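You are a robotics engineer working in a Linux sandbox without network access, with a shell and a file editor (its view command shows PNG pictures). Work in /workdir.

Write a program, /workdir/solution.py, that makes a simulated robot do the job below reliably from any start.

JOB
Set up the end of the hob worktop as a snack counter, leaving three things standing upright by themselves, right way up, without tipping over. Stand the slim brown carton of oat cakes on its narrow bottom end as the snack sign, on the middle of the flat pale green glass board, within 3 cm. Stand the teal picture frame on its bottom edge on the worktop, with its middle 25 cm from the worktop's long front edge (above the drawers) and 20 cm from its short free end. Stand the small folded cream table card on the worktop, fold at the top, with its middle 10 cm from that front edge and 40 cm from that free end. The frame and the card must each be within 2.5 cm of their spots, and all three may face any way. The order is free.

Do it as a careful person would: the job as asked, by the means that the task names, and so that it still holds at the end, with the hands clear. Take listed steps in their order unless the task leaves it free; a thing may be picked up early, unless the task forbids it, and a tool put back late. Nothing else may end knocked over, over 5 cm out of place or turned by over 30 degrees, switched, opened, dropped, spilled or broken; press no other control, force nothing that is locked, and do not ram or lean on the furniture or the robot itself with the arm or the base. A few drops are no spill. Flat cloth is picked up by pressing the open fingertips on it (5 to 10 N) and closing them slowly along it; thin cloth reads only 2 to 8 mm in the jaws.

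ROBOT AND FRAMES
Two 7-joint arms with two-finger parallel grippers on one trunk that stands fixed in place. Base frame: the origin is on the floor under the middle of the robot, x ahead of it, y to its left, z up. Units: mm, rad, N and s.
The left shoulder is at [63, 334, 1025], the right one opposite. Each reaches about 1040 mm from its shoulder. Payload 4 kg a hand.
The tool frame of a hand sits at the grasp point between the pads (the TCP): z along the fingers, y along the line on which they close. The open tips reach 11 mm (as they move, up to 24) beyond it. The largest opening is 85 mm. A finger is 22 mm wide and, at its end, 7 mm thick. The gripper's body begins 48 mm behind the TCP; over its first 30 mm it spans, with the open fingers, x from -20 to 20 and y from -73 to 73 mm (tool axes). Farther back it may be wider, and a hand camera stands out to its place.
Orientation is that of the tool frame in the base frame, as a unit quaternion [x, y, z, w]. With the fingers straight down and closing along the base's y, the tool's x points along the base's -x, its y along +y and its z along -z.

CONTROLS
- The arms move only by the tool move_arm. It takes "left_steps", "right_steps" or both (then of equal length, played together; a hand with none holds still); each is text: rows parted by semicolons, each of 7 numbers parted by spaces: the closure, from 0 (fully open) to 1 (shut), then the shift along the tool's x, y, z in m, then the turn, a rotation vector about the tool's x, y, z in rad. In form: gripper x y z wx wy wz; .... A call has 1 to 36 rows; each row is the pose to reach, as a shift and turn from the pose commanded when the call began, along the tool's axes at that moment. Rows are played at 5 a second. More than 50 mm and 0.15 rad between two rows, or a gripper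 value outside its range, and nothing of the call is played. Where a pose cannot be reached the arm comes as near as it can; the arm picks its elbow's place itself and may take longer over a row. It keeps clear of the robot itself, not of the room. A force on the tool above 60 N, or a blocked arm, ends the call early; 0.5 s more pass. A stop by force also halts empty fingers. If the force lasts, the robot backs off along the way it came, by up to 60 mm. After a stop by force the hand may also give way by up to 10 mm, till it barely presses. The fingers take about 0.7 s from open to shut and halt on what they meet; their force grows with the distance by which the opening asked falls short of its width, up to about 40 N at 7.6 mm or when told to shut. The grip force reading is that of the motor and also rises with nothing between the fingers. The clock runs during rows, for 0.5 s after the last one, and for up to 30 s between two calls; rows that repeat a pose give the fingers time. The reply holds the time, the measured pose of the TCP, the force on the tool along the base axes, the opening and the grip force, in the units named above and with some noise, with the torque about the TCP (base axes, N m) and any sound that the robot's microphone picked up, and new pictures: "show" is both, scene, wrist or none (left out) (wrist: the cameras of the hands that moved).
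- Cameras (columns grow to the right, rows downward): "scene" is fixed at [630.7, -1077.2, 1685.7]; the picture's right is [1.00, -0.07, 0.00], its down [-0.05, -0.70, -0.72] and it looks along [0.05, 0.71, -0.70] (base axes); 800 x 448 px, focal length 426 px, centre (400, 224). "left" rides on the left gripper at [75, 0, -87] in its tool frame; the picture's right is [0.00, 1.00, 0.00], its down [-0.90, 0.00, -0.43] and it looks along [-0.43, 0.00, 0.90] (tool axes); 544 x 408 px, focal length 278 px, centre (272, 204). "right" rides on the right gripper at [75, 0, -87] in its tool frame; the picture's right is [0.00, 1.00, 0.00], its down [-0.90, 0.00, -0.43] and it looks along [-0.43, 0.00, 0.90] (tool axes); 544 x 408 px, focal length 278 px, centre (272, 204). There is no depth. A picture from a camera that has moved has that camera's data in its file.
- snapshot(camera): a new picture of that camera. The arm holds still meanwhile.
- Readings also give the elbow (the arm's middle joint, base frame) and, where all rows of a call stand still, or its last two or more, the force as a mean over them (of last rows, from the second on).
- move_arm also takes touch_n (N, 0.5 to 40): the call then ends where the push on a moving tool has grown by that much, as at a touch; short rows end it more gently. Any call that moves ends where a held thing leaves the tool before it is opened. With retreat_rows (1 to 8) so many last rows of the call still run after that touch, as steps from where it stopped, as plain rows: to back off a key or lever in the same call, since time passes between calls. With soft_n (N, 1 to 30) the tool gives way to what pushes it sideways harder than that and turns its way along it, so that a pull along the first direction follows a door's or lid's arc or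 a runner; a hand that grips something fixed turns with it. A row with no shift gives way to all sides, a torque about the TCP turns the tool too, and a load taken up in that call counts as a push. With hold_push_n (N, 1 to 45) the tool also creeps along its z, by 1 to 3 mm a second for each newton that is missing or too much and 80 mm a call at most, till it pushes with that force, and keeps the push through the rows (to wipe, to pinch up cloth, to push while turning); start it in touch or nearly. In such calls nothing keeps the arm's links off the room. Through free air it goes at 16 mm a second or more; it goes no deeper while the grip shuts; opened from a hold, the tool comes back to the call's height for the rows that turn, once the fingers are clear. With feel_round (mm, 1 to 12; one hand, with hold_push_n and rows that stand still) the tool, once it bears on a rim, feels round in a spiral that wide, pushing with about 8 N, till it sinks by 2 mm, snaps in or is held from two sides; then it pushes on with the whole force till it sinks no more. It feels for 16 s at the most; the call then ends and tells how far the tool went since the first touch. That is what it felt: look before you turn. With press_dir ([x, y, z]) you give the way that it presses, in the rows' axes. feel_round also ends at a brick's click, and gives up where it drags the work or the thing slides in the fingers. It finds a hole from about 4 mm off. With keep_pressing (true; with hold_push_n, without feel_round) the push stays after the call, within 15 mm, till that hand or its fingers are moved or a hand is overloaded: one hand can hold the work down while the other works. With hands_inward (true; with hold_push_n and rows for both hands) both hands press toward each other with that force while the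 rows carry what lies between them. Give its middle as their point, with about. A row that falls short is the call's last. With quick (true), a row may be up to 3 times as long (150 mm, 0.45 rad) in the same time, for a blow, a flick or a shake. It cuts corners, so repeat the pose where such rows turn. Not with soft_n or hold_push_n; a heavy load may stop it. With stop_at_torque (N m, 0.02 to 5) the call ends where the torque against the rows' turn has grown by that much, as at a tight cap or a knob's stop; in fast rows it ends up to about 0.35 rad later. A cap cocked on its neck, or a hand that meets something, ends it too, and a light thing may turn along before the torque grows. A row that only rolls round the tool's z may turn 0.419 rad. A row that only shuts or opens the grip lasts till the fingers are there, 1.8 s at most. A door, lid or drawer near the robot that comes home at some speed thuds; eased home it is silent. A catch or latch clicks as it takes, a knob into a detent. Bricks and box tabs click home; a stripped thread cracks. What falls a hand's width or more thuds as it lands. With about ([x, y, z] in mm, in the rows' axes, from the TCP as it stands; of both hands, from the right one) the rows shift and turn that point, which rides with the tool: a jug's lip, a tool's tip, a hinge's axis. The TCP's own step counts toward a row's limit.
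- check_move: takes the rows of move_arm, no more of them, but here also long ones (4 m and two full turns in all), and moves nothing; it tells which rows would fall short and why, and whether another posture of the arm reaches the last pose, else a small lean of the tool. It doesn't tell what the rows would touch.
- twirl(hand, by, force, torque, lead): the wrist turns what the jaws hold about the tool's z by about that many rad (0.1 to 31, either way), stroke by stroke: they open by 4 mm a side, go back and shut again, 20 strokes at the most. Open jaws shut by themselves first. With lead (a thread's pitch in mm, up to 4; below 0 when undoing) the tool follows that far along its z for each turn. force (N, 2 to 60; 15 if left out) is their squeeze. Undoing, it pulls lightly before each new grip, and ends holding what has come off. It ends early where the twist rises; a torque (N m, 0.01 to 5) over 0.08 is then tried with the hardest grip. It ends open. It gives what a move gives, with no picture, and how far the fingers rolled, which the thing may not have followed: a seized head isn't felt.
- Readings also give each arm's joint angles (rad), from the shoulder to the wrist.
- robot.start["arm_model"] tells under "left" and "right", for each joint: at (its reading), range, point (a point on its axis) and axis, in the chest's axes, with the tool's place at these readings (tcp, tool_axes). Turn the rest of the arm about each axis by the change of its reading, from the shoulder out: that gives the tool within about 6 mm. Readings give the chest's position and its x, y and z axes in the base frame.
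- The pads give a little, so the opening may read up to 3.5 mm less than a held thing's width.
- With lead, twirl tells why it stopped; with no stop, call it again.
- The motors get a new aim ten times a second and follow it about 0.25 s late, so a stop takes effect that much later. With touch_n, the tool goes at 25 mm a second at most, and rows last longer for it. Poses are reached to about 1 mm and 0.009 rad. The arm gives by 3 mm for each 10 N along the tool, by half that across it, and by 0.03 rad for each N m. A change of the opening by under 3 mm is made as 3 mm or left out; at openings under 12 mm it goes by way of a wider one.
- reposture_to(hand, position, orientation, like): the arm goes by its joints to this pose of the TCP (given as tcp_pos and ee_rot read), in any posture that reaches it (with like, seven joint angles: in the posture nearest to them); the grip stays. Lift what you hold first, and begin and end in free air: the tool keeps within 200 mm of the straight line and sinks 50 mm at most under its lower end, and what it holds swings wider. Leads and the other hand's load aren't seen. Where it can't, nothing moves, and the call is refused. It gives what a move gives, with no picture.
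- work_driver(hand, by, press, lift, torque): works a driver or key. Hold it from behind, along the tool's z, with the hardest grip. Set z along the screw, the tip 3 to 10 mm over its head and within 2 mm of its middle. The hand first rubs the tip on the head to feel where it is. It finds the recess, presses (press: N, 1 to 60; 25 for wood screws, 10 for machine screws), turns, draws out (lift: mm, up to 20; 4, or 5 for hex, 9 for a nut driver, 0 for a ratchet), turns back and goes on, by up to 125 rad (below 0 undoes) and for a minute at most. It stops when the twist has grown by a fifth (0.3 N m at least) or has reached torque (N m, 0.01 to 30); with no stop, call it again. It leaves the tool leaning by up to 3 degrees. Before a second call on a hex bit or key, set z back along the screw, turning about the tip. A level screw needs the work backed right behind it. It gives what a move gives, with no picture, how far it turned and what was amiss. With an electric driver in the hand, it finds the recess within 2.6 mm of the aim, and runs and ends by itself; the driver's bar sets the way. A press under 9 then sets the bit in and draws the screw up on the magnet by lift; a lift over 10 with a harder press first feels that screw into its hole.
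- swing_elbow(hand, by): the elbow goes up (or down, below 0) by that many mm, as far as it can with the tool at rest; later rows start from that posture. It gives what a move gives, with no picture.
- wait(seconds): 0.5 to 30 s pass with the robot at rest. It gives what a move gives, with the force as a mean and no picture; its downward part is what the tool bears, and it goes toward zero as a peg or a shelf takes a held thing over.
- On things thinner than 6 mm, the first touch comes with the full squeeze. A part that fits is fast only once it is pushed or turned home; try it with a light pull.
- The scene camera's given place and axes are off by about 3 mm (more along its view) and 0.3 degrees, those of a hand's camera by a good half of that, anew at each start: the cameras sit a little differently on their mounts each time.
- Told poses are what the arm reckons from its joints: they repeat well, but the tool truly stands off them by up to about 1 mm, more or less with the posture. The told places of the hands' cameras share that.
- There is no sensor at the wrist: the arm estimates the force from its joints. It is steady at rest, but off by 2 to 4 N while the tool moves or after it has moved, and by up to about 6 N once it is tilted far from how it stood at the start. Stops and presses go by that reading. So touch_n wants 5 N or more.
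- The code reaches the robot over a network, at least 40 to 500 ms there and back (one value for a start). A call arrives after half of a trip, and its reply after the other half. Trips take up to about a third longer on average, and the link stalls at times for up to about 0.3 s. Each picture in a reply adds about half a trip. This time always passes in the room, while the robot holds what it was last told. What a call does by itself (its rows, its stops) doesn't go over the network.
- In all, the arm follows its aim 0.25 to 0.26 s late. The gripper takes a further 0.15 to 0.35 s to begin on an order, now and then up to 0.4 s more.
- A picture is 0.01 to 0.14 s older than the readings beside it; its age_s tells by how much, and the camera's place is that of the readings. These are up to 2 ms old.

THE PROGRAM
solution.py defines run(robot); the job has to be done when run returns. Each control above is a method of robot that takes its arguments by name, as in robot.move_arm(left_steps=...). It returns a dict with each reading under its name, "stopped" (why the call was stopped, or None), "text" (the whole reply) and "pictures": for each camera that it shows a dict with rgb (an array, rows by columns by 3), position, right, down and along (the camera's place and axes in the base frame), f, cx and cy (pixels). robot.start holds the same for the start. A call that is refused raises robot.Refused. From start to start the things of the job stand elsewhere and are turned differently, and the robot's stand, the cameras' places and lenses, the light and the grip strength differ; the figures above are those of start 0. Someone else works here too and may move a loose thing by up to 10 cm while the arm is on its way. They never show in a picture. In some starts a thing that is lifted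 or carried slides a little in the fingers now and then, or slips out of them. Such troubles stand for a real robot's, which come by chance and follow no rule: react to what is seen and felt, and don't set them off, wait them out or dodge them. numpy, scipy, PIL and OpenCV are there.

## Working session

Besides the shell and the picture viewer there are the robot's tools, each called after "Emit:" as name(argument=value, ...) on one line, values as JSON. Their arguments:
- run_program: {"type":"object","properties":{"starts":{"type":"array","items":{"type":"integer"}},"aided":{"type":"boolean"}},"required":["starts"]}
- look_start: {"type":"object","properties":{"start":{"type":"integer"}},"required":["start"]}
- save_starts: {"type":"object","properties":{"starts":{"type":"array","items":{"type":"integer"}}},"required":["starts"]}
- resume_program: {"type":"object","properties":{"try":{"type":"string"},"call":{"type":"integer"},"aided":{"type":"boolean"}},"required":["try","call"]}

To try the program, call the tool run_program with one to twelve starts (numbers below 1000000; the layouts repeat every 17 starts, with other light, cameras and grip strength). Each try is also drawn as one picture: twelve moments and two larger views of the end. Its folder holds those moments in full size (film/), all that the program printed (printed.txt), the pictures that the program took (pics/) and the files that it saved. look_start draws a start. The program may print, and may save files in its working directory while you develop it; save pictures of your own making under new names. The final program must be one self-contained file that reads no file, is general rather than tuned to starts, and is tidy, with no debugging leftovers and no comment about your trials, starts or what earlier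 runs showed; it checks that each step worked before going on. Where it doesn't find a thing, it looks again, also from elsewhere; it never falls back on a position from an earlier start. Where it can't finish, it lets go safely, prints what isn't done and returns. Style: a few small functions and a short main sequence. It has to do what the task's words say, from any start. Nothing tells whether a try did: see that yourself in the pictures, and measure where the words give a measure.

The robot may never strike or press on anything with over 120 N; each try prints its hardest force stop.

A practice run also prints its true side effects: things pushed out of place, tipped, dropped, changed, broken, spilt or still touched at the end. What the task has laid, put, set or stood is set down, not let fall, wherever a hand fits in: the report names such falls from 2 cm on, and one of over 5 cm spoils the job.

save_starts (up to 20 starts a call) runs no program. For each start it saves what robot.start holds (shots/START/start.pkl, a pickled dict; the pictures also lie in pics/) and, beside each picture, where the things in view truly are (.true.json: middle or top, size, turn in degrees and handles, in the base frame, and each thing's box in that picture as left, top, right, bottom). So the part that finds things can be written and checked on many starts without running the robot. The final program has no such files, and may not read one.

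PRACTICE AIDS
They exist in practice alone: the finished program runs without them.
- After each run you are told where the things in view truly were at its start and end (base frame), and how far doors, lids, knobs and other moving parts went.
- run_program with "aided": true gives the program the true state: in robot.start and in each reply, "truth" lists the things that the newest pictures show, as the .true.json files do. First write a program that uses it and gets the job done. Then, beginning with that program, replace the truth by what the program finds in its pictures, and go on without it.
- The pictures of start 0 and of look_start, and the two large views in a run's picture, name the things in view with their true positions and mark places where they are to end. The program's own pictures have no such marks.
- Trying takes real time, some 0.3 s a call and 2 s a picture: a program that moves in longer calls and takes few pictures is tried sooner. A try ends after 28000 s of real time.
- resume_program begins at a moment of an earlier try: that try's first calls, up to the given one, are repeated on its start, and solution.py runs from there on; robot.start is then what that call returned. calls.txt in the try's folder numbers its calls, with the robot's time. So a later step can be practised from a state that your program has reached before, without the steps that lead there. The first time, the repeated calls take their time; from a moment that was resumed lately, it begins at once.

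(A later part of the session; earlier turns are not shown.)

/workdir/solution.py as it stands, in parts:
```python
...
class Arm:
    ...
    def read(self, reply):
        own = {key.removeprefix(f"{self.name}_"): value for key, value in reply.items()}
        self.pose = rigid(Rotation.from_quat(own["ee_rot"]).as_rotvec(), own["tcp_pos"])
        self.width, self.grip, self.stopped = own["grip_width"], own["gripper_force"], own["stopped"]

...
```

Emit:
run_program(starts=[2011,2041,2042,2043,2044,2045,2046,2047,2048,2049,2050,2051], aided=true)

```text
start 2011: the program ran to its end; ended at 208 s after 175 calls; force stops 0; side effects: none; picture: runs/033_start2011/film.png
truly, at the start (base frame, mm): oat cakes box middle [829.0, -175.0, 995.0], turned -135.0 degrees; glass worktop saver middle [961.0, -443.0, 912.0], turned 42.0 degrees; photo frame middle [666.0, -168.0, 1000.0], turned -135.0 degrees; hob worktop end top [601.0, 85.0, 910.0], turned -45.0 degrees; table card middle [390.0, 125.0, 933.0], turned -135.0 degrees; cocoa jug middle [657.0, 374.0, 945.0], turned -135.0 degrees; mobile phone middle [834.0, -14.0, 914.0], turned -115.0 degrees
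truly, at the end (base frame, mm): oat cakes box middle [959.0, -442.0, 1000.0], turned -155.0 degrees; glass worktop saver middle [961.0, -443.0, 912.0], turned 42.0 degrees; photo frame middle [544.0, 116.0, 1000.0], turned -135.0 degrees; hob worktop end top [601.0, 85.0, 910.0], turned -45.0 degrees; table card middle [575.0, -131.0, 933.0], turned -135.0 degrees
truly, parts that move: kettle switch turns from 0 (shut) to 14 (open) degrees: 0 at the start, 0 to 0 on the way, 0 at the end; milk frother start button slides from 0 (shut) to 4 (open) mm: -0 at the start, -0 to -0 on the way, -0 at the end; end unit top drawer slides from 0 (shut) to 492 (open) mm: 0 at the start, 0 to 0 on the way, 0 at the end

start 2041: the program ran to its end; ended at 232 s after 180 calls; force stops 0; side effects: none; picture: runs/033_start2041/film.png
truly, at the start (base frame, mm): oat cakes box middle [740.0, -172.0, 995.0], turned -135.0 degrees; glass worktop saver middle [861.0, -399.0, 912.0], turned 39.0 degrees; photo frame middle [641.0, -136.0, 1000.0], turned -135.0 degrees; hob worktop end top [636.0, 49.0, 910.0], turned -45.0 degrees; table card middle [565.0, -90.0, 933.0], turned -135.0 degrees
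truly, at the end (base frame, mm): oat cakes box middle [861.0, -400.0, 1000.0], turned -135.0 degrees; glass worktop saver middle [861.0, -399.0, 912.0], turned 39.0 degrees; photo frame middle [576.0, 84.0, 1000.0], turned -136.0 degrees; hob worktop end top [636.0, 49.0, 910.0], turned -45.0 degrees; table card middle [611.0, -163.0, 933.0], turned -135.0 degrees
truly, parts that move: milk frother start button slides from 0 (shut) to 4 (open) mm: -0 at the start, -0 to -0 on the way, -0 at the end; kettle switch turns from 0 (shut) to 14 (open) degrees: 0 at the start, 0 to 0 on the way, 0 at the end; end unit top drawer slides from 0 (shut) to 492 (open) mm: 0 at the start, 0 to 0 on the way, 0 at the end
Looking again: the picture frame slid in the fingers or was held up.

start 2042: the program ran to its end; ended at 202 s after 158 calls; force stops 0; side effects: none; picture: runs/033_start2042/film.png
truly, at the start (base frame, mm): oat cakes box middle [739.0, -149.0, 995.0], turned -135.0 degrees; glass worktop saver middle [937.0, -392.0, 912.0], turned -135.0 degrees; photo frame middle [570.0, -15.0, 1000.0], turned -135.0 degrees; hob worktop end top [601.0, 85.0, 910.0], turned -45.0 degrees; table card middle [364.0, 22.0, 933.0], turned -135.0 degrees
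truly, at the end (base frame, mm): oat cakes box middle [936.0, -392.0, 1000.0], turned -155.0 degrees; glass worktop saver middle [937.0, -392.0, 912.0], turned -135.0 degrees; photo frame middle [540.0, 116.0, 1000.0], turned -137.0 degrees; hob worktop end top [601.0, 85.0, 910.0], turned -45.0 degrees; table card middle [576.0, -131.0, 933.0], turned -133.0 degrees
truly, parts that move: milk frother start button slides from 0 (shut) to 4 (open) mm: -0 at the start, -0 to -0 on the way, -0 at the end; kettle switch turns from 0 (shut) to 14 (open) degrees: 0 at the start, 0 to 0 on the way, 0 at the end

start 2043: the program ran to its end; ended at 477 s after 285 calls; force stops 0; side effects: none; picture: runs/033_start2043/film.png
truly, at the start (base frame, mm): oat cakes box middle [600.0, -236.0, 995.0], turned -135.0 degrees; glass worktop saver middle [904.0, -398.0, 912.0], turned 51.0 degrees; photo frame middle [667.0, -131.0, 1000.0], turned -135.0 degrees; hob worktop end top [601.0, 85.0, 910.0], turned -45.0 degrees; table card middle [426.0, -52.0, 933.0], turned -135.0 degrees
truly, at the end (base frame, mm): oat cakes box middle [902.0, -397.0, 1000.0], turned -156.0 degrees; glass worktop saver middle [904.0, -398.0, 912.0], turned 51.0 degrees; photo frame middle [543.0, 118.0, 1000.0], turned -135.0 degrees; hob worktop end top [601.0, 85.0, 910.0], turned -45.0 degrees; table card middle [576.0, -128.0, 933.0], turned -135.0 degrees
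truly, parts that move: end unit top drawer slides from 0 (shut) to 492 (open) mm: 0 at the start, 0 to 0 on the way, 0 at the end
Looking again: the picture frame slid in the fingers or was held up.
Looking again: the picture frame slid in the fingers or was held up.
Looking again: the picture frame slid in the fingers or was held up.
Looking again: the picture frame slid in the fingers or was held up.

start 2044: the program ran to its end; ended at 207 s after 143 calls; force stops 0; side effects: none; picture: runs/033_start2044/film.png
truly, at the start (base frame, mm): oat cakes box middle [718.0, -201.0, 995.0], turned -135.0 degrees; glass worktop saver middle [941.0, -448.0, 912.0], turned 58.0 degrees; photo frame middle [539.0, -41.0, 1000.0], turned -135.0 degrees; hob worktop end top [601.0, 85.0, 910.0], turned -45.0 degrees; table card middle [643.0, -60.0, 933.0], turned -135.0 degrees
truly, at the end (base frame, mm): oat cakes box middle [938.0, -449.0, 1000.0], turned -155.0 degrees; glass worktop saver middle [941.0, -448.0, 912.0], turned 58.0 degrees; photo frame middle [540.0, 116.0, 1000.0], turned -135.0 degrees; hob worktop end top [601.0, 85.0, 910.0], turned -45.0 degrees; table card middle [573.0, -131.0, 933.0], turned -136.0 degrees
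truly, parts that move: kettle switch turns from 0 (shut) to 14 (open) degrees: 0 at the start, 0 to 0 on the way, 0 at the end; milk frother start button slides from 0 (shut) to 4 (open) mm: -0 at the start, -0 to -0 on the way, -0 at the end; end unit top drawer slides from 0 (shut) to 492 (open) mm: 0 at the start, 0 to 0 on the way, 0 at the end

start 2045: the program ran to its end; ended at 209 s after 170 calls; force stops 0; side effects: none; picture: runs/033_start2045/film.png
truly, at the start (base frame, mm): oat cakes box middle [829.0, -175.0, 995.0], turned -135.0 degrees; glass worktop saver middle [961.0, -443.0, 912.0], turned 42.0 degrees; photo frame middle [666.0, -168.0, 1000.0], turned -135.0 degrees; hob worktop end top [601.0, 85.0, 910.0], turned -45.0 degrees; table card middle [390.0, 125.0, 933.0], turned -135.0 degrees
truly, at the end (base frame, mm): oat cakes box middle [959.0, -443.0, 1000.0], turned -155.0 degrees; glass worktop saver middle [961.0, -443.0, 912.0], turned 42.0 degrees; photo frame middle [540.0, 117.0, 1000.0], turned -135.0 degrees; hob worktop end top [601.0, 85.0, 910.0], turned -45.0 degrees; table card middle [573.0, -133.0, 933.0], turned -135.0 degrees
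truly, parts that move: milk frother start button slides from 0 (shut) to 4 (open) mm: -0 at the start, -0 to -0 on the way, -0 at the end; kettle switch turns from 0 (shut) to 14 (open) degrees: 0 at the start, 0 to 0 on the way, 0 at the end

start 2046: the program ran to its end; ended at 207 s after 166 calls; force stops 0; side effects: none; picture: runs/033_start2046/film.png
truly, at the start (base frame, mm): oat cakes box middle [693.0, -208.0, 995.0], turned -135.0 degrees; glass worktop saver middle [937.0, -392.0, 912.0], turned -135.0 degrees; photo frame middle [623.0, -71.0, 1000.0], turned -135.0 degrees; hob worktop end top [601.0, 85.0, 910.0], turned -45.0 degrees; table card middle [361.0, 153.0, 933.0], turned -135.0 degrees
truly, at the end (base frame, mm): oat cakes box middle [933.0, -393.0, 1000.0], turned -155.0 degrees; glass worktop saver middle [937.0, -392.0, 912.0], turned -135.0 degrees; photo frame middle [542.0, 119.0, 1000.0], turned -135.0 degrees; hob worktop end top [601.0, 85.0, 910.0], turned -45.0 degrees; table card middle [577.0, -128.0, 933.0], turned -134.0 degrees
truly, parts that move: milk frother start button slides from 0 (shut) to 4 (open) mm: -0 at the start, -0 to -0 on the way, -0 at the end; kettle switch turns from 0 (shut) to 14 (open) degrees: 0 at the start, 0 to 0 on the way, 0 at the end; end unit top drawer slides from 0 (shut) to 492 (open) mm: 0 at the start, 0 to 0 on the way, 0 at the end

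start 2047: the program ran to its end; ended at 339 s after 184 calls; force stops 0; side effects: none; picture: runs/033_start2047/film.png
truly, at the start (base frame, mm): oat cakes box middle [788.0, -264.0, 995.0], turned -135.0 degrees; glass worktop saver middle [941.0, -490.0, 912.0], turned 40.0 degrees; photo frame middle [653.0, -226.0, 1000.0], turned -135.0 degrees; hob worktop end top [601.0, 14.0, 910.0], turned -45.0 degrees; table card middle [480.0, -131.0, 933.0], turned -135.0 degrees
truly, at the end (base frame, mm): oat cakes box middle [940.0, -491.0, 1000.0], turned -155.0 degrees; glass worktop saver middle [941.0, -490.0, 912.0], turned 40.0 degrees; photo frame middle [541.0, 49.0, 1000.0], turned -135.0 degrees; hob worktop end top [601.0, 14.0, 910.0], turned -45.0 degrees; table card middle [573.0, -198.0, 933.0], turned -117.0 degrees
truly, parts that move: milk frother start button slides from 0 (shut) to 4 (open) mm: -0 at the start, -0 to -0 on the way, -0 at the end; kettle switch turns from 0 (shut) to 14 (open) degrees: 0 at the start, 0 to 0 on the way, 0 at the end; end unit top drawer slides from 0 (shut) to 492 (open) mm: 0 at the start, 0 to 0 on the way, 0 at the end
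Looking again: the table card slid in the fingers or was held up.

start 2048: the program ran to its end; ended at 243 s after 159 calls; force stops 0; side effects: none; picture: runs/033_start2048/film.png
truly, at the start (base frame, mm): oat cakes box middle [626.0, -268.0, 995.0], turned -135.0 degrees; glass worktop saver middle [937.0, -392.0, 912.0], turned -135.0 degrees; photo frame middle [581.0, -113.0, 1000.0], turned -135.0 degrees; hob worktop end top [601.0, 85.0, 910.0], turned -45.0 degrees; table card middle [392.0, -25.0, 933.0], turned -135.0 degrees
truly, at the end (base frame, mm): oat cakes box middle [936.0, -396.0, 1000.0], turned -155.0 degrees; glass worktop saver middle [937.0, -392.0, 912.0], turned -135.0 degrees; photo frame middle [542.0, 117.0, 1000.0], turned -135.0 degrees; hob worktop end top [601.0, 85.0, 910.0], turned -45.0 degrees; table card middle [576.0, -129.0, 933.0], turned -135.0 degrees
truly, parts that move: milk frother start button slides from 0 (shut) to 4 (open) mm: -0 at the start, -0 to -0 on the way, -0 at the end; kettle switch turns from 0 (shut) to 14 (open) degrees: 0 at the start, 0 to 0 on the way, 0 at the end; end unit top drawer slides from 0 (shut) to 492 (open) mm: 0 at the start, 0 to 0 on the way, 0 at the end

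start 2049: the program ran to its end; ended at 273 s after 201 calls; force stops 0; side effects: none; picture: runs/033_start2049/film.png
truly, at the start (base frame, mm): oat cakes box middle [760.0, -293.0, 995.0], turned -135.0 degrees; glass worktop saver middle [955.0, -506.0, 912.0], turned -132.0 degrees; photo frame middle [635.0, -215.0, 1000.0], turned -135.0 degrees; hob worktop end top [601.0, 14.0, 910.0], turned -45.0 degrees; table card middle [361.0, -17.0, 933.0], turned -135.0 degrees; cocoa jug middle [657.0, 304.0, 945.0], turned -135.0 degrees
truly, at the end (base frame, mm): oat cakes box middle [955.0, -507.0, 1000.0], turned -170.0 degrees; glass worktop saver middle [955.0, -506.0, 912.0], turned -133.0 degrees; photo frame middle [539.0, 49.0, 1000.0], turned -135.0 degrees; hob worktop end top [601.0, 14.0, 910.0], turned -45.0 degrees; table card middle [575.0, -199.0, 933.0], turned -116.0 degrees
truly, parts that move: milk frother start button slides from 0 (shut) to 4 (open) mm: -0 at the start, -0 to -0 on the way, -0 at the end; kettle switch turns from 0 (shut) to 14 (open) degrees: 0 at the start, 0 to 0 on the way, 0 at the end; end unit top drawer slides from 0 (shut) to 492 (open) mm: 0 at the start, 0 to 0 on the way, 0 at the end
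Looking again: the table card slid in the fingers or was held up.

start 2050: the program ran to its end; ended at 189 s after 145 calls; force stops 0; side effects: none; picture: runs/033_start2050/film.png
truly, at the start (base frame, mm): oat cakes box middle [782.0, -167.0, 995.0], turned -135.0 degrees; glass worktop saver middle [937.0, -392.0, 912.0], turned -135.0 degrees; photo frame middle [629.0, -79.0, 1000.0], turned -135.0 degrees; hob worktop end top [601.0, 85.0, 910.0], turned -45.0 degrees; table card middle [500.0, -57.0, 933.0], turned -135.0 degrees
truly, at the end (base frame, mm): oat cakes box middle [936.0, -393.0, 1000.0], turned -155.0 degrees; glass worktop saver middle [937.0, -392.0, 912.0], turned -135.0 degrees; photo frame middle [542.0, 117.0, 1000.0], turned -135.0 degrees; hob worktop end top [601.0, 85.0, 910.0], turned -45.0 degrees; table card middle [577.0, -132.0, 933.0], turned -135.0 degrees
truly, parts that move: milk frother start button slides from 0 (shut) to 4 (open) mm: -0 at the start, -0 to -0 on the way, -0 at the end; kettle switch turns from 0 (shut) to 14 (open) degrees: 0 at the start, 0 to 0 on the way, 0 at the end

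start 2051: the program ran to its end; ended at 194 s after 150 calls; force stops 0; side effects: none; picture: runs/033_start2051/film.png
truly, at the start (base frame, mm): oat cakes box middle [746.0, -268.0, 995.0], turned -135.0 degrees; glass worktop saver middle [937.0, -392.0, 912.0], turned -135.0 degrees; photo frame middle [674.0, -122.0, 1000.0], turned -135.0 degrees; hob worktop end top [601.0, 85.0, 910.0], turned -45.0 degrees; table card middle [494.0, -28.0, 933.0], turned -135.0 degrees; cocoa jug middle [657.0, 374.0, 945.0], turned -135.0 degrees
truly, at the end (base frame, mm): oat cakes box middle [935.0, -393.0, 1000.0], turned -155.0 degrees; glass worktop saver middle [937.0, -392.0, 912.0], turned -135.0 degrees; photo frame middle [540.0, 116.0, 1000.0], turned -135.0 degrees; hob worktop end top [601.0, 85.0, 910.0], turned -45.0 degrees; table card middle [574.0, -131.0, 933.0], turned -135.0 degrees
truly, parts that move: milk frother start button slides from 0 (shut) to 4 (open) mm: -0 at the start, -0 to -0 on the way, -0 at the end; kettle switch turns from 0 (shut) to 14 (open) degrees: 0 at the start, 0 to 0 on the way, 0 at the end; end unit top drawer slides from 0 (shut) to 492 (open) mm: 0 at the start, 0 to 0 on the way, 0 at the end
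```

```bash
cd /workdir; python3 dev/sum.py 033; ls runs | tail -3
```

```text
2011 END t=207 2/0 7/0 4/0 moves 3
2041 END t=231 1/0 8/0 8/0 moves 4
    82 t=111 carry frame False [21.6  0.4] 38.9 (0, 0.0) >>
2042 END t=201 1/0 4/0 5/0 moves 3
2043 END t=476 2/0 7/0 7/0 moves 7
    29 t=60 carry frame False [16.2  1.4] 16.1 (1, 0.0) >>
    118 t=194 carry frame False [16.5  0.9] 15.0 (1, 0.0) >>
    151 t=251 carry frame False [15.9  0.9] 15.6 (0, 0.0) >>
    196 t=321 carry frame False [12.4  1. ] 14.8 (1, 10.0) >>
2044 END t=205 3/0 4/0 3/0 moves 3
2045 END t=208 2/0 5/0 1/0 moves 3
2046 END t=206 4/0 7/0 8/0 moves 3
2047 END t=337 1/0 8/0 7/0 moves 4
    136 t=248 carry card False [11.4  6.1] 21.7 (8, 0.0)
      STOP 137 ['set_down', 'card'] stopped in row 4 : the force on the tool changed by as much as was asked; the commanded pose now l >>
2048 END t=241 4/0 6/0 6/0 moves 3
2049 END t=272 1/0 7/0 7/0 moves 4
    145 t=195 carry card False [11.1  3.5] 14.4 (6, 0.0) >>
2050 END t=188 1/0 6/0 5/0 moves 3
2051 END t=193 2/0 4/0 3/0 moves 3
033_start2049
033_start2050
033_start2051
```

```bash
cd /workdir; rm -rf dev/src_bak3; cp -r src dev/src_bak3; cat dev/build.sh; sh dev/build.sh final; python3 -m pyflakes solution.py 2>&1 | head; python3 -c "import ast;ast.parse(open('solution.py').read())"; wc -l solution.py; awk 'length>120' solution.py; grep -n -i "open(\|truth\|pickle\|debug\|trial\|start [0-9]" solution.py
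cat > dev/chk.py <<'P'
"""True end errors from pasted run output: python3 chk.py < text"""
P
ls runs/033_start2051
```

```text
cd /workdir
case $1 in
 aided) cat src/a_geo.py src/b_things.py dev/stub_see.py src/d_plan.py src/e_act.py dev/tail.py > solution.py;;
 dev) cat src/[a-e]_*.py dev/tail.py > solution.py;;
 final) cat src/[a-e]_*.py > solution.py;;
esac
python3 -c "import solution"
python3.13: No module named pyflakes
893 solution.py
calls.txt
film
film.png
log.txt
pics
printed.txt
solution.py
views.pkl
```

Emit:
run_program(starts=[5000,5001,5002,5003,5004,5005,5006,5007,5008,5009,5010,5011])

```text
start 5000: the program ran to its end; ended at 275 s after 154 calls; force stops 0; side effects: none; picture: runs/034_start5000/film.png
truly, at the start (base frame, mm): oat cakes box middle [739.0, -149.0, 995.0], turned -135.0 degrees; glass worktop saver middle [937.0, -392.0, 912.0], turned -135.0 degrees; photo frame middle [570.0, -15.0, 1000.0], turned -135.0 degrees; hob worktop end top [601.0, 85.0, 910.0], turned -45.0 degrees; table card middle [364.0, 22.0, 933.0], turned -135.0 degrees
truly, at the end (base frame, mm): oat cakes box middle [932.0, -392.0, 1000.0], turned -155.0 degrees; glass worktop saver middle [937.0, -392.0, 912.0], turned -135.0 degrees; photo frame middle [541.0, 115.0, 1000.0], turned -136.0 degrees; hob worktop end top [601.0, 85.0, 910.0], turned -45.0 degrees; table card middle [575.0, -131.0, 933.0], turned -133.0 degrees
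truly, parts that move: kettle switch turns from 0 (shut) to 14 (open) degrees: 0 at the start, 0 to 0 on the way, 0 at the end; milk frother start button slides from 0 (shut) to 4 (open) mm: -0 at the start, -0 to -0 on the way, -0 at the end

start 5001: the program ran to its end; ended at 256 s after 200 calls; force stops 0; side effects: none; picture: runs/034_start5001/film.png
truly, at the start (base frame, mm): oat cakes box middle [600.0, -236.0, 995.0], turned -135.0 degrees; glass worktop saver middle [904.0, -398.0, 912.0], turned 51.0 degrees; photo frame middle [667.0, -131.0, 1000.0], turned -135.0 degrees; hob worktop end top [601.0, 85.0, 910.0], turned -45.0 degrees; table card middle [426.0, -52.0, 933.0], turned -135.0 degrees
truly, at the end (base frame, mm): oat cakes box middle [905.0, -397.0, 1000.0], turned -157.0 degrees; glass worktop saver middle [904.0, -398.0, 912.0], turned 51.0 degrees; photo frame middle [542.0, 120.0, 1000.0], turned -135.0 degrees; hob worktop end top [601.0, 85.0, 910.0], turned -45.0 degrees; table card middle [578.0, -128.0, 933.0], turned -133.0 degrees
truly, parts that move: milk frother start button slides from 0 (shut) to 4 (open) mm: -0 at the start, -0 to -0 on the way, -0 at the end; kettle switch turns from 0 (shut) to 14 (open) degrees: 0 at the start, 0 to 0 on the way, 0 at the end; end unit top drawer slides from 0 (shut) to 492 (open) mm: 0 at the start, 0 to 0 on the way, 0 at the end
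Looking again: the oat cake carton slid in the fingers or was held up.

start 5002: the program ran to its end; ended at 283 s after 175 calls; force stops 0; side effects: none; picture: runs/034_start5002/film.png
truly, at the start (base frame, mm): oat cakes box middle [718.0, -202.0, 995.0], turned -135.0 degrees; glass worktop saver middle [940.0, -448.0, 912.0], turned 58.0 degrees; photo frame middle [539.0, -41.0, 1000.0], turned -135.0 degrees; hob worktop end top [601.0, 85.0, 910.0], turned -45.0 degrees; table card middle [643.0, -60.0, 933.0], turned -135.0 degrees; cocoa jug middle [657.0, 374.0, 945.0], turned -135.0 degrees
truly, at the end (base frame, mm): oat cakes box middle [939.0, -448.0, 1000.0], turned -155.0 degrees; glass worktop saver middle [940.0, -448.0, 912.0], turned 58.0 degrees; photo frame middle [542.0, 115.0, 1000.0], turned -133.0 degrees; hob worktop end top [601.0, 85.0, 910.0], turned -45.0 degrees; table card middle [577.0, -132.0, 933.0], turned -136.0 degrees
truly, parts that move: kettle switch turns from 0 (shut) to 14 (open) degrees: 0 at the start, 0 to 0 on the way, 0 at the end; milk frother start button slides from 0 (shut) to 4 (open) mm: -0 at the start, -0 to -0 on the way, -0 at the end; end unit top drawer slides from 0 (shut) to 492 (open) mm: 0 at the start, 0 to 0 on the way, 0 at the end
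Looking again: the picture frame slid in the fingers or was held up.

start 5003: the program ran to its end; ended at 311 s after 202 calls; force stops 0; side effects: none; picture: runs/034_start5003/film.png
truly, at the start (base frame, mm): oat cakes box middle [829.0, -175.0, 995.0], turned -135.0 degrees; glass worktop saver middle [961.0, -443.0, 912.0], turned 42.0 degrees; photo frame middle [666.0, -168.0, 1000.0], turned -135.0 degrees; hob worktop end top [601.0, 85.0, 910.0], turned -45.0 degrees; table card middle [390.0, 124.0, 933.0], turned -135.0 degrees; cocoa jug middle [657.0, 374.0, 945.0], turned -135.0 degrees
truly, at the end (base frame, mm): oat cakes box middle [958.0, -442.0, 1000.0], turned -155.0 degrees; glass worktop saver middle [961.0, -443.0, 912.0], turned 42.0 degrees; photo frame middle [543.0, 117.0, 1000.0], turned -135.0 degrees; hob worktop end top [601.0, 85.0, 910.0], turned -45.0 degrees; table card middle [578.0, -132.0, 933.0], turned -135.0 degrees
truly, parts that move: kettle switch turns from 0 (shut) to 14 (open) degrees: 0 at the start, 0 to 0 on the way, 0 at the end; milk frother start button slides from 0 (shut) to 4 (open) mm: -0 at the start, -0 to -0 on the way, -0 at the end; end unit top drawer slides from 0 (shut) to 492 (open) mm: 0 at the start, 0 to 0 on the way, 0 at the end
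Looking again: the picture frame slid in the fingers or was held up.

start 5004: the program ran to its end; ended at 199 s after 165 calls; force stops 0; side effects: none; picture: runs/034_start5004/film.png
truly, at the start (base frame, mm): oat cakes box middle [693.0, -208.0, 995.0], turned -135.0 degrees; glass worktop saver middle [937.0, -392.0, 912.0], turned -135.0 degrees; photo frame middle [623.0, -71.0, 1000.0], turned -135.0 degrees; hob worktop end top [601.0, 85.0, 910.0], turned -45.0 degrees; table card middle [361.0, 153.0, 933.0], turned -135.0 degrees
truly, at the end (base frame, mm): oat cakes box middle [935.0, -394.0, 1000.0], turned -155.0 degrees; glass worktop saver middle [937.0, -392.0, 912.0], turned -135.0 degrees; photo frame middle [539.0, 118.0, 1000.0], turned -135.0 degrees; hob worktop end top [601.0, 85.0, 910.0], turned -45.0 degrees; table card middle [574.0, -131.0, 933.0], turned -135.0 degrees
truly, parts that move: milk frother start button slides from 0 (shut) to 4 (open) mm: -0 at the start, -0 to -0 on the way, -0 at the end; kettle switch turns from 0 (shut) to 14 (open) degrees: 0 at the start, 0 to 0 on the way, 0 at the end; end unit top drawer slides from 0 (shut) to 492 (open) mm: 0 at the start, 0 to 0 on the way, 0 at the end

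start 5005: the program ran to its end; ended at 229 s after 152 calls; force stops 0; side effects: none; picture: runs/034_start5005/film.png
truly, at the start (base frame, mm): oat cakes box middle [788.0, -264.0, 995.0], turned -135.0 degrees; glass worktop saver middle [941.0, -490.0, 912.0], turned 40.0 degrees; photo frame middle [653.0, -226.0, 1000.0], turned -135.0 degrees; hob worktop end top [601.0, 14.0, 910.0], turned -45.0 degrees; table card middle [480.0, -131.0, 933.0], turned -135.0 degrees
truly, at the end (base frame, mm): oat cakes box middle [939.0, -492.0, 1000.0], turned -155.0 degrees; glass worktop saver middle [941.0, -490.0, 912.0], turned 40.0 degrees; photo frame middle [542.0, 47.0, 1000.0], turned -134.0 degrees; hob worktop end top [601.0, 14.0, 910.0], turned -45.0 degrees; table card middle [577.0, -200.0, 933.0], turned -136.0 degrees
truly, parts that move: milk frother start button slides from 0 (shut) to 4 (open) mm: -0 at the start, -0 to -0 on the way, -0 at the end; kettle switch turns from 0 (shut) to 14 (open) degrees: 0 at the start, 0 to 0 on the way, 0 at the end; end unit top drawer slides from 0 (shut) to 492 (open) mm: 0 at the start, 0 to 0 on the way, 0 at the end

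start 5006: the program ran to its end; ended at 201 s after 158 calls; force stops 0; side effects: none; picture: runs/034_start5006/film.png
truly, at the start (base frame, mm): oat cakes box middle [626.0, -268.0, 995.0], turned -135.0 degrees; glass worktop saver middle [937.0, -392.0, 912.0], turned -135.0 degrees; photo frame middle [581.0, -113.0, 1000.0], turned -135.0 degrees; hob worktop end top [601.0, 85.0, 910.0], turned -45.0 degrees; table card middle [392.0, -25.0, 933.0], turned -135.0 degrees
truly, at the end (base frame, mm): oat cakes box middle [933.0, -393.0, 1000.0], turned -155.0 degrees; glass worktop saver middle [937.0, -392.0, 912.0], turned -135.0 degrees; photo frame middle [540.0, 114.0, 1000.0], turned -135.0 degrees; hob worktop end top [601.0, 85.0, 910.0], turned -45.0 degrees; table card middle [575.0, -131.0, 933.0], turned -135.0 degrees
truly, parts that move: kettle switch turns from 0 (shut) to 14 (open) degrees: 0 at the start, 0 to 0 on the way, 0 at the end; end unit top drawer slides from 0 (shut) to 492 (open) mm: 0 at the start, 0 to 0 on the way, 0 at the end

start 5007: the program ran to its end; ended at 206 s after 166 calls; force stops 0; side effects: none; picture: runs/034_start5007/film.png
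truly, at the start (base frame, mm): oat cakes box middle [760.0, -293.0, 995.0], turned -135.0 degrees; glass worktop saver middle [955.0, -506.0, 912.0], turned -132.0 degrees; photo frame middle [635.0, -215.0, 1000.0], turned -135.0 degrees; hob worktop end top [601.0, 14.0, 910.0], turned -45.0 degrees; table card middle [361.0, -17.0, 933.0], turned -135.0 degrees; cocoa jug middle [657.0, 304.0, 945.0], turned -135.0 degrees
truly, at the end (base frame, mm): oat cakes box middle [953.0, -506.0, 1000.0], turned -155.0 degrees; glass worktop saver middle [955.0, -506.0, 912.0], turned -132.0 degrees; photo frame middle [543.0, 46.0, 1000.0], turned -135.0 degrees; hob worktop end top [601.0, 14.0, 910.0], turned -45.0 degrees; table card middle [578.0, -200.0, 933.0], turned -134.0 degrees
truly, parts that move: milk frother start button slides from 0 (shut) to 4 (open) mm: -0 at the start, -0 to -0 on the way, -0 at the end; kettle switch turns from 0 (shut) to 14 (open) degrees: 0 at the start, 0 to 0 on the way, 0 at the end; end unit top drawer slides from 0 (shut) to 492 (open) mm: 0 at the start, 0 to 0 on the way, 0 at the end

start 5008: the program ran to its end; ended at 233 s after 149 calls; force stops 0; side effects: none; picture: runs/034_start5008/film.png
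truly, at the start (base frame, mm): oat cakes box middle [782.0, -167.0, 995.0], turned -135.0 degrees; glass worktop saver middle [937.0, -392.0, 912.0], turned -135.0 degrees; photo frame middle [629.0, -79.0, 1000.0], turned -135.0 degrees; hob worktop end top [601.0, 85.0, 910.0], turned -45.0 degrees; table card middle [500.0, -57.0, 933.0], turned -135.0 degrees
truly, at the end (base frame, mm): oat cakes box middle [934.0, -393.0, 1000.0], turned -155.0 degrees; glass worktop saver middle [937.0, -392.0, 912.0], turned -135.0 degrees; photo frame middle [541.0, 115.0, 1000.0], turned -135.0 degrees; hob worktop end top [601.0, 85.0, 910.0], turned -45.0 degrees; table card middle [575.0, -134.0, 933.0], turned -134.0 degrees
truly, parts that move: milk frother start button slides from 0 (shut) to 4 (open) mm: -0 at the start, -0 to -0 on the way, -0 at the end; kettle switch turns from 0 (shut) to 14 (open) degrees: 0 at the start, 0 to 0 on the way, 0 at the end

start 5009: the program ran to its end; ended at 214 s after 151 calls; force stops 0; side effects: none; picture: runs/034_start5009/film.png
truly, at the start (base frame, mm): oat cakes box middle [746.0, -268.0, 995.0], turned -135.0 degrees; glass worktop saver middle [937.0, -392.0, 912.0], turned -135.0 degrees; photo frame middle [674.0, -122.0, 1000.0], turned -135.0 degrees; hob worktop end top [601.0, 85.0, 910.0], turned -45.0 degrees; table card middle [494.0, -28.0, 933.0], turned -135.0 degrees
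truly, at the end (base frame, mm): oat cakes box middle [934.0, -392.0, 1000.0], turned -155.0 degrees; glass worktop saver middle [937.0, -392.0, 912.0], turned -135.0 degrees; photo frame middle [545.0, 113.0, 1000.0], turned -135.0 degrees; hob worktop end top [601.0, 85.0, 910.0], turned -45.0 degrees; table card middle [578.0, -136.0, 933.0], turned -133.0 degrees
truly, parts that move: kettle switch turns from 0 (shut) to 14 (open) degrees: 0 at the start, 0 to 0 on the way, 0 at the end; milk frother start button slides from 0 (shut) to 4 (open) mm: -0 at the start, -0 to -0 on the way, -0 at the end; end unit top drawer slides from 0 (shut) to 492 (open) mm: 0 at the start, 0 to 0 on the way, 0 at the end

start 5010: the program ran to its end; ended at 252 s after 175 calls; force stops 0; side effects: none; picture: runs/034_start5010/film.png
truly, at the start (base frame, mm): oat cakes box middle [735.0, -157.0, 995.0], turned -135.0 degrees; glass worktop saver middle [937.0, -392.0, 912.0], turned -135.0 degrees; photo frame middle [653.0, -101.0, 1000.0], turned -135.0 degrees; hob worktop end top [601.0, 85.0, 910.0], turned -45.0 degrees; table card middle [461.0, 201.0, 933.0], turned -135.0 degrees
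truly, at the end (base frame, mm): oat cakes box middle [933.0, -393.0, 1000.0], turned -155.0 degrees; glass worktop saver middle [937.0, -392.0, 912.0], turned -135.0 degrees; photo frame middle [543.0, 115.0, 1000.0], turned -135.0 degrees; hob worktop end top [601.0, 85.0, 910.0], turned -45.0 degrees; table card middle [578.0, -131.0, 933.0], turned -114.0 degrees
truly, parts that move: milk frother start button slides from 0 (shut) to 4 (open) mm: -0 at the start, -0 to -0 on the way, -0 at the end; kettle switch turns from 0 (shut) to 14 (open) degrees: 0 at the start, 0 to 0 on the way, 0 at the end; end unit top drawer slides from 0 (shut) to 492 (open) mm: 0 at the start, 0 to 0 on the way, 0 at the end

start 5011: the program ran to its end; ended at 256 s after 162 calls; force stops 0; side effects: none; picture: runs/034_start5011/film.png
truly, at the start (base frame, mm): oat cakes box middle [707.0, -216.0, 995.0], turned -135.0 degrees; glass worktop saver middle [906.0, -429.0, 912.0], turned 41.0 degrees; photo frame middle [665.0, -153.0, 1000.0], turned -135.0 degrees; hob worktop end top [601.0, 85.0, 910.0], turned -45.0 degrees; table card middle [544.0, -16.0, 933.0], turned -135.0 degrees; cocoa jug middle [657.0, 374.0, 945.0], turned -135.0 degrees; mobile phone middle [834.0, -14.0, 914.0], turned -115.0 degrees
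truly, at the end (base frame, mm): oat cakes box middle [904.0, -429.0, 1000.0], turned -155.0 degrees; glass worktop saver middle [906.0, -429.0, 912.0], turned 41.0 degrees; photo frame middle [538.0, 117.0, 1000.0], turned -135.0 degrees; hob worktop end top [601.0, 85.0, 910.0], turned -45.0 degrees; table card middle [573.0, -130.0, 933.0], turned -135.0 degrees
truly, parts that move: kettle switch turns from 0 (shut) to 14 (open) degrees: 0 at the start, 0 to 0 on the way, 0 at the end; milk frother start button slides from 0 (shut) to 4 (open) mm: -0 at the start, -0 to -0 on the way, -0 at the end; end unit top drawer slides from 0 (shut) to 492 (open) mm: 0 at the start, 0 to 0 on the way, 0 at the end
```

View /workdir/runs/034_start5001/film.png

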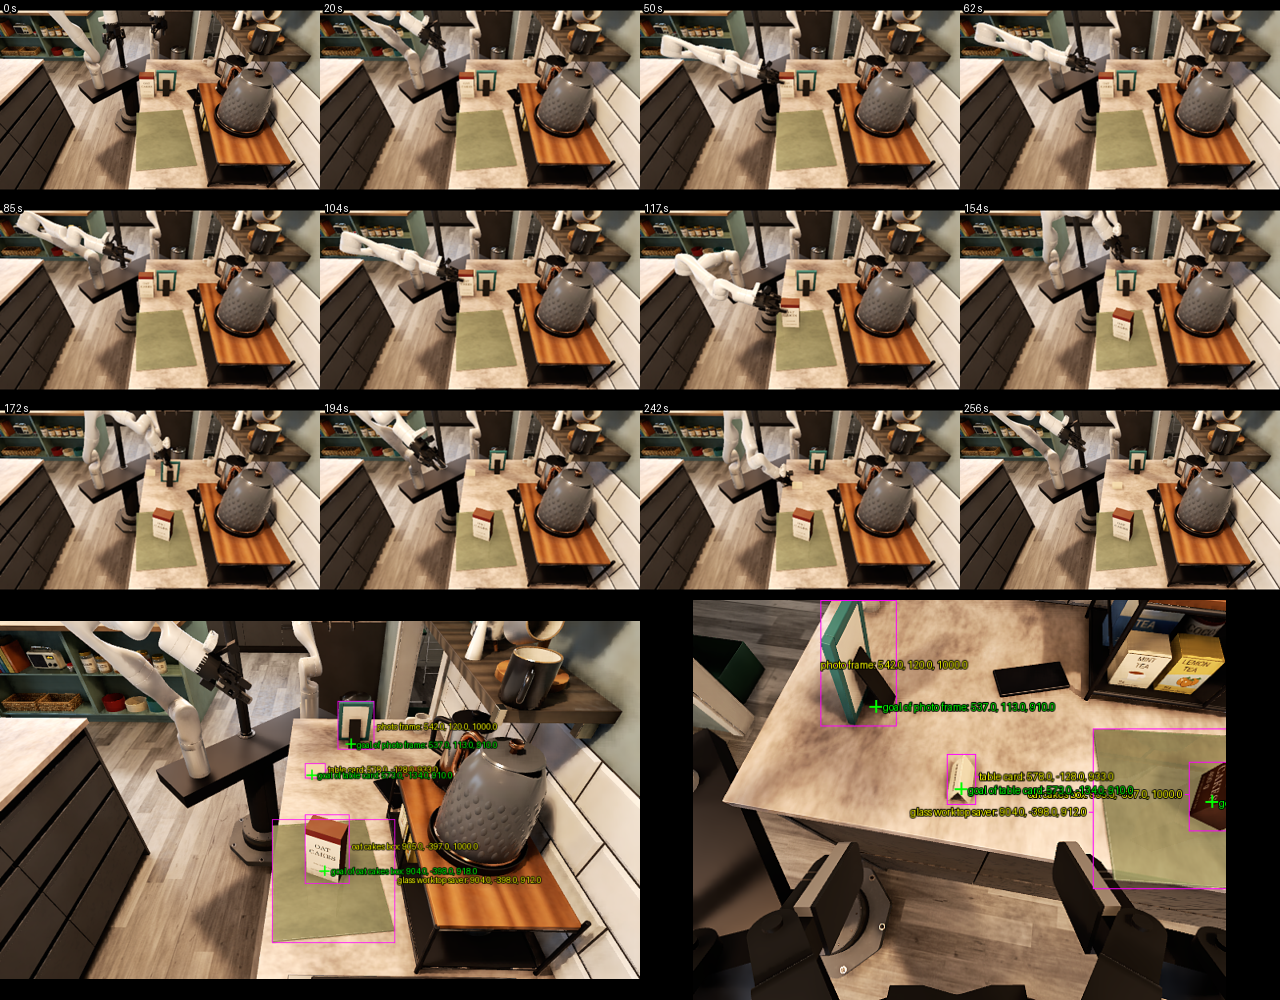

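```bash
cd /workdir; ls runs/034_start5001 runs/034_start5001/film; cmp solution.py runs/034_start5001/solution.py && echo same; cat runs/034_*/printed.txt
```

```text
runs/034_start5001:
calls.txt
film
film.png
pics
printed.txt
solution.py

runs/034_start5001/film:
00_0s.png
01_20s.png
02_50s.png
03_62s.png
04_85s.png
05_104s.png
06_117s.png
07_154s.png
08_172s.png
09_194s.png
10_242s.png
11_256s.png
same
Looking again: the oat cake carton slid in the fingers or was held up.
Looking again: the picture frame slid in the fingers or was held up.
Looking again: the picture frame slid in the fingers or was held up.
```

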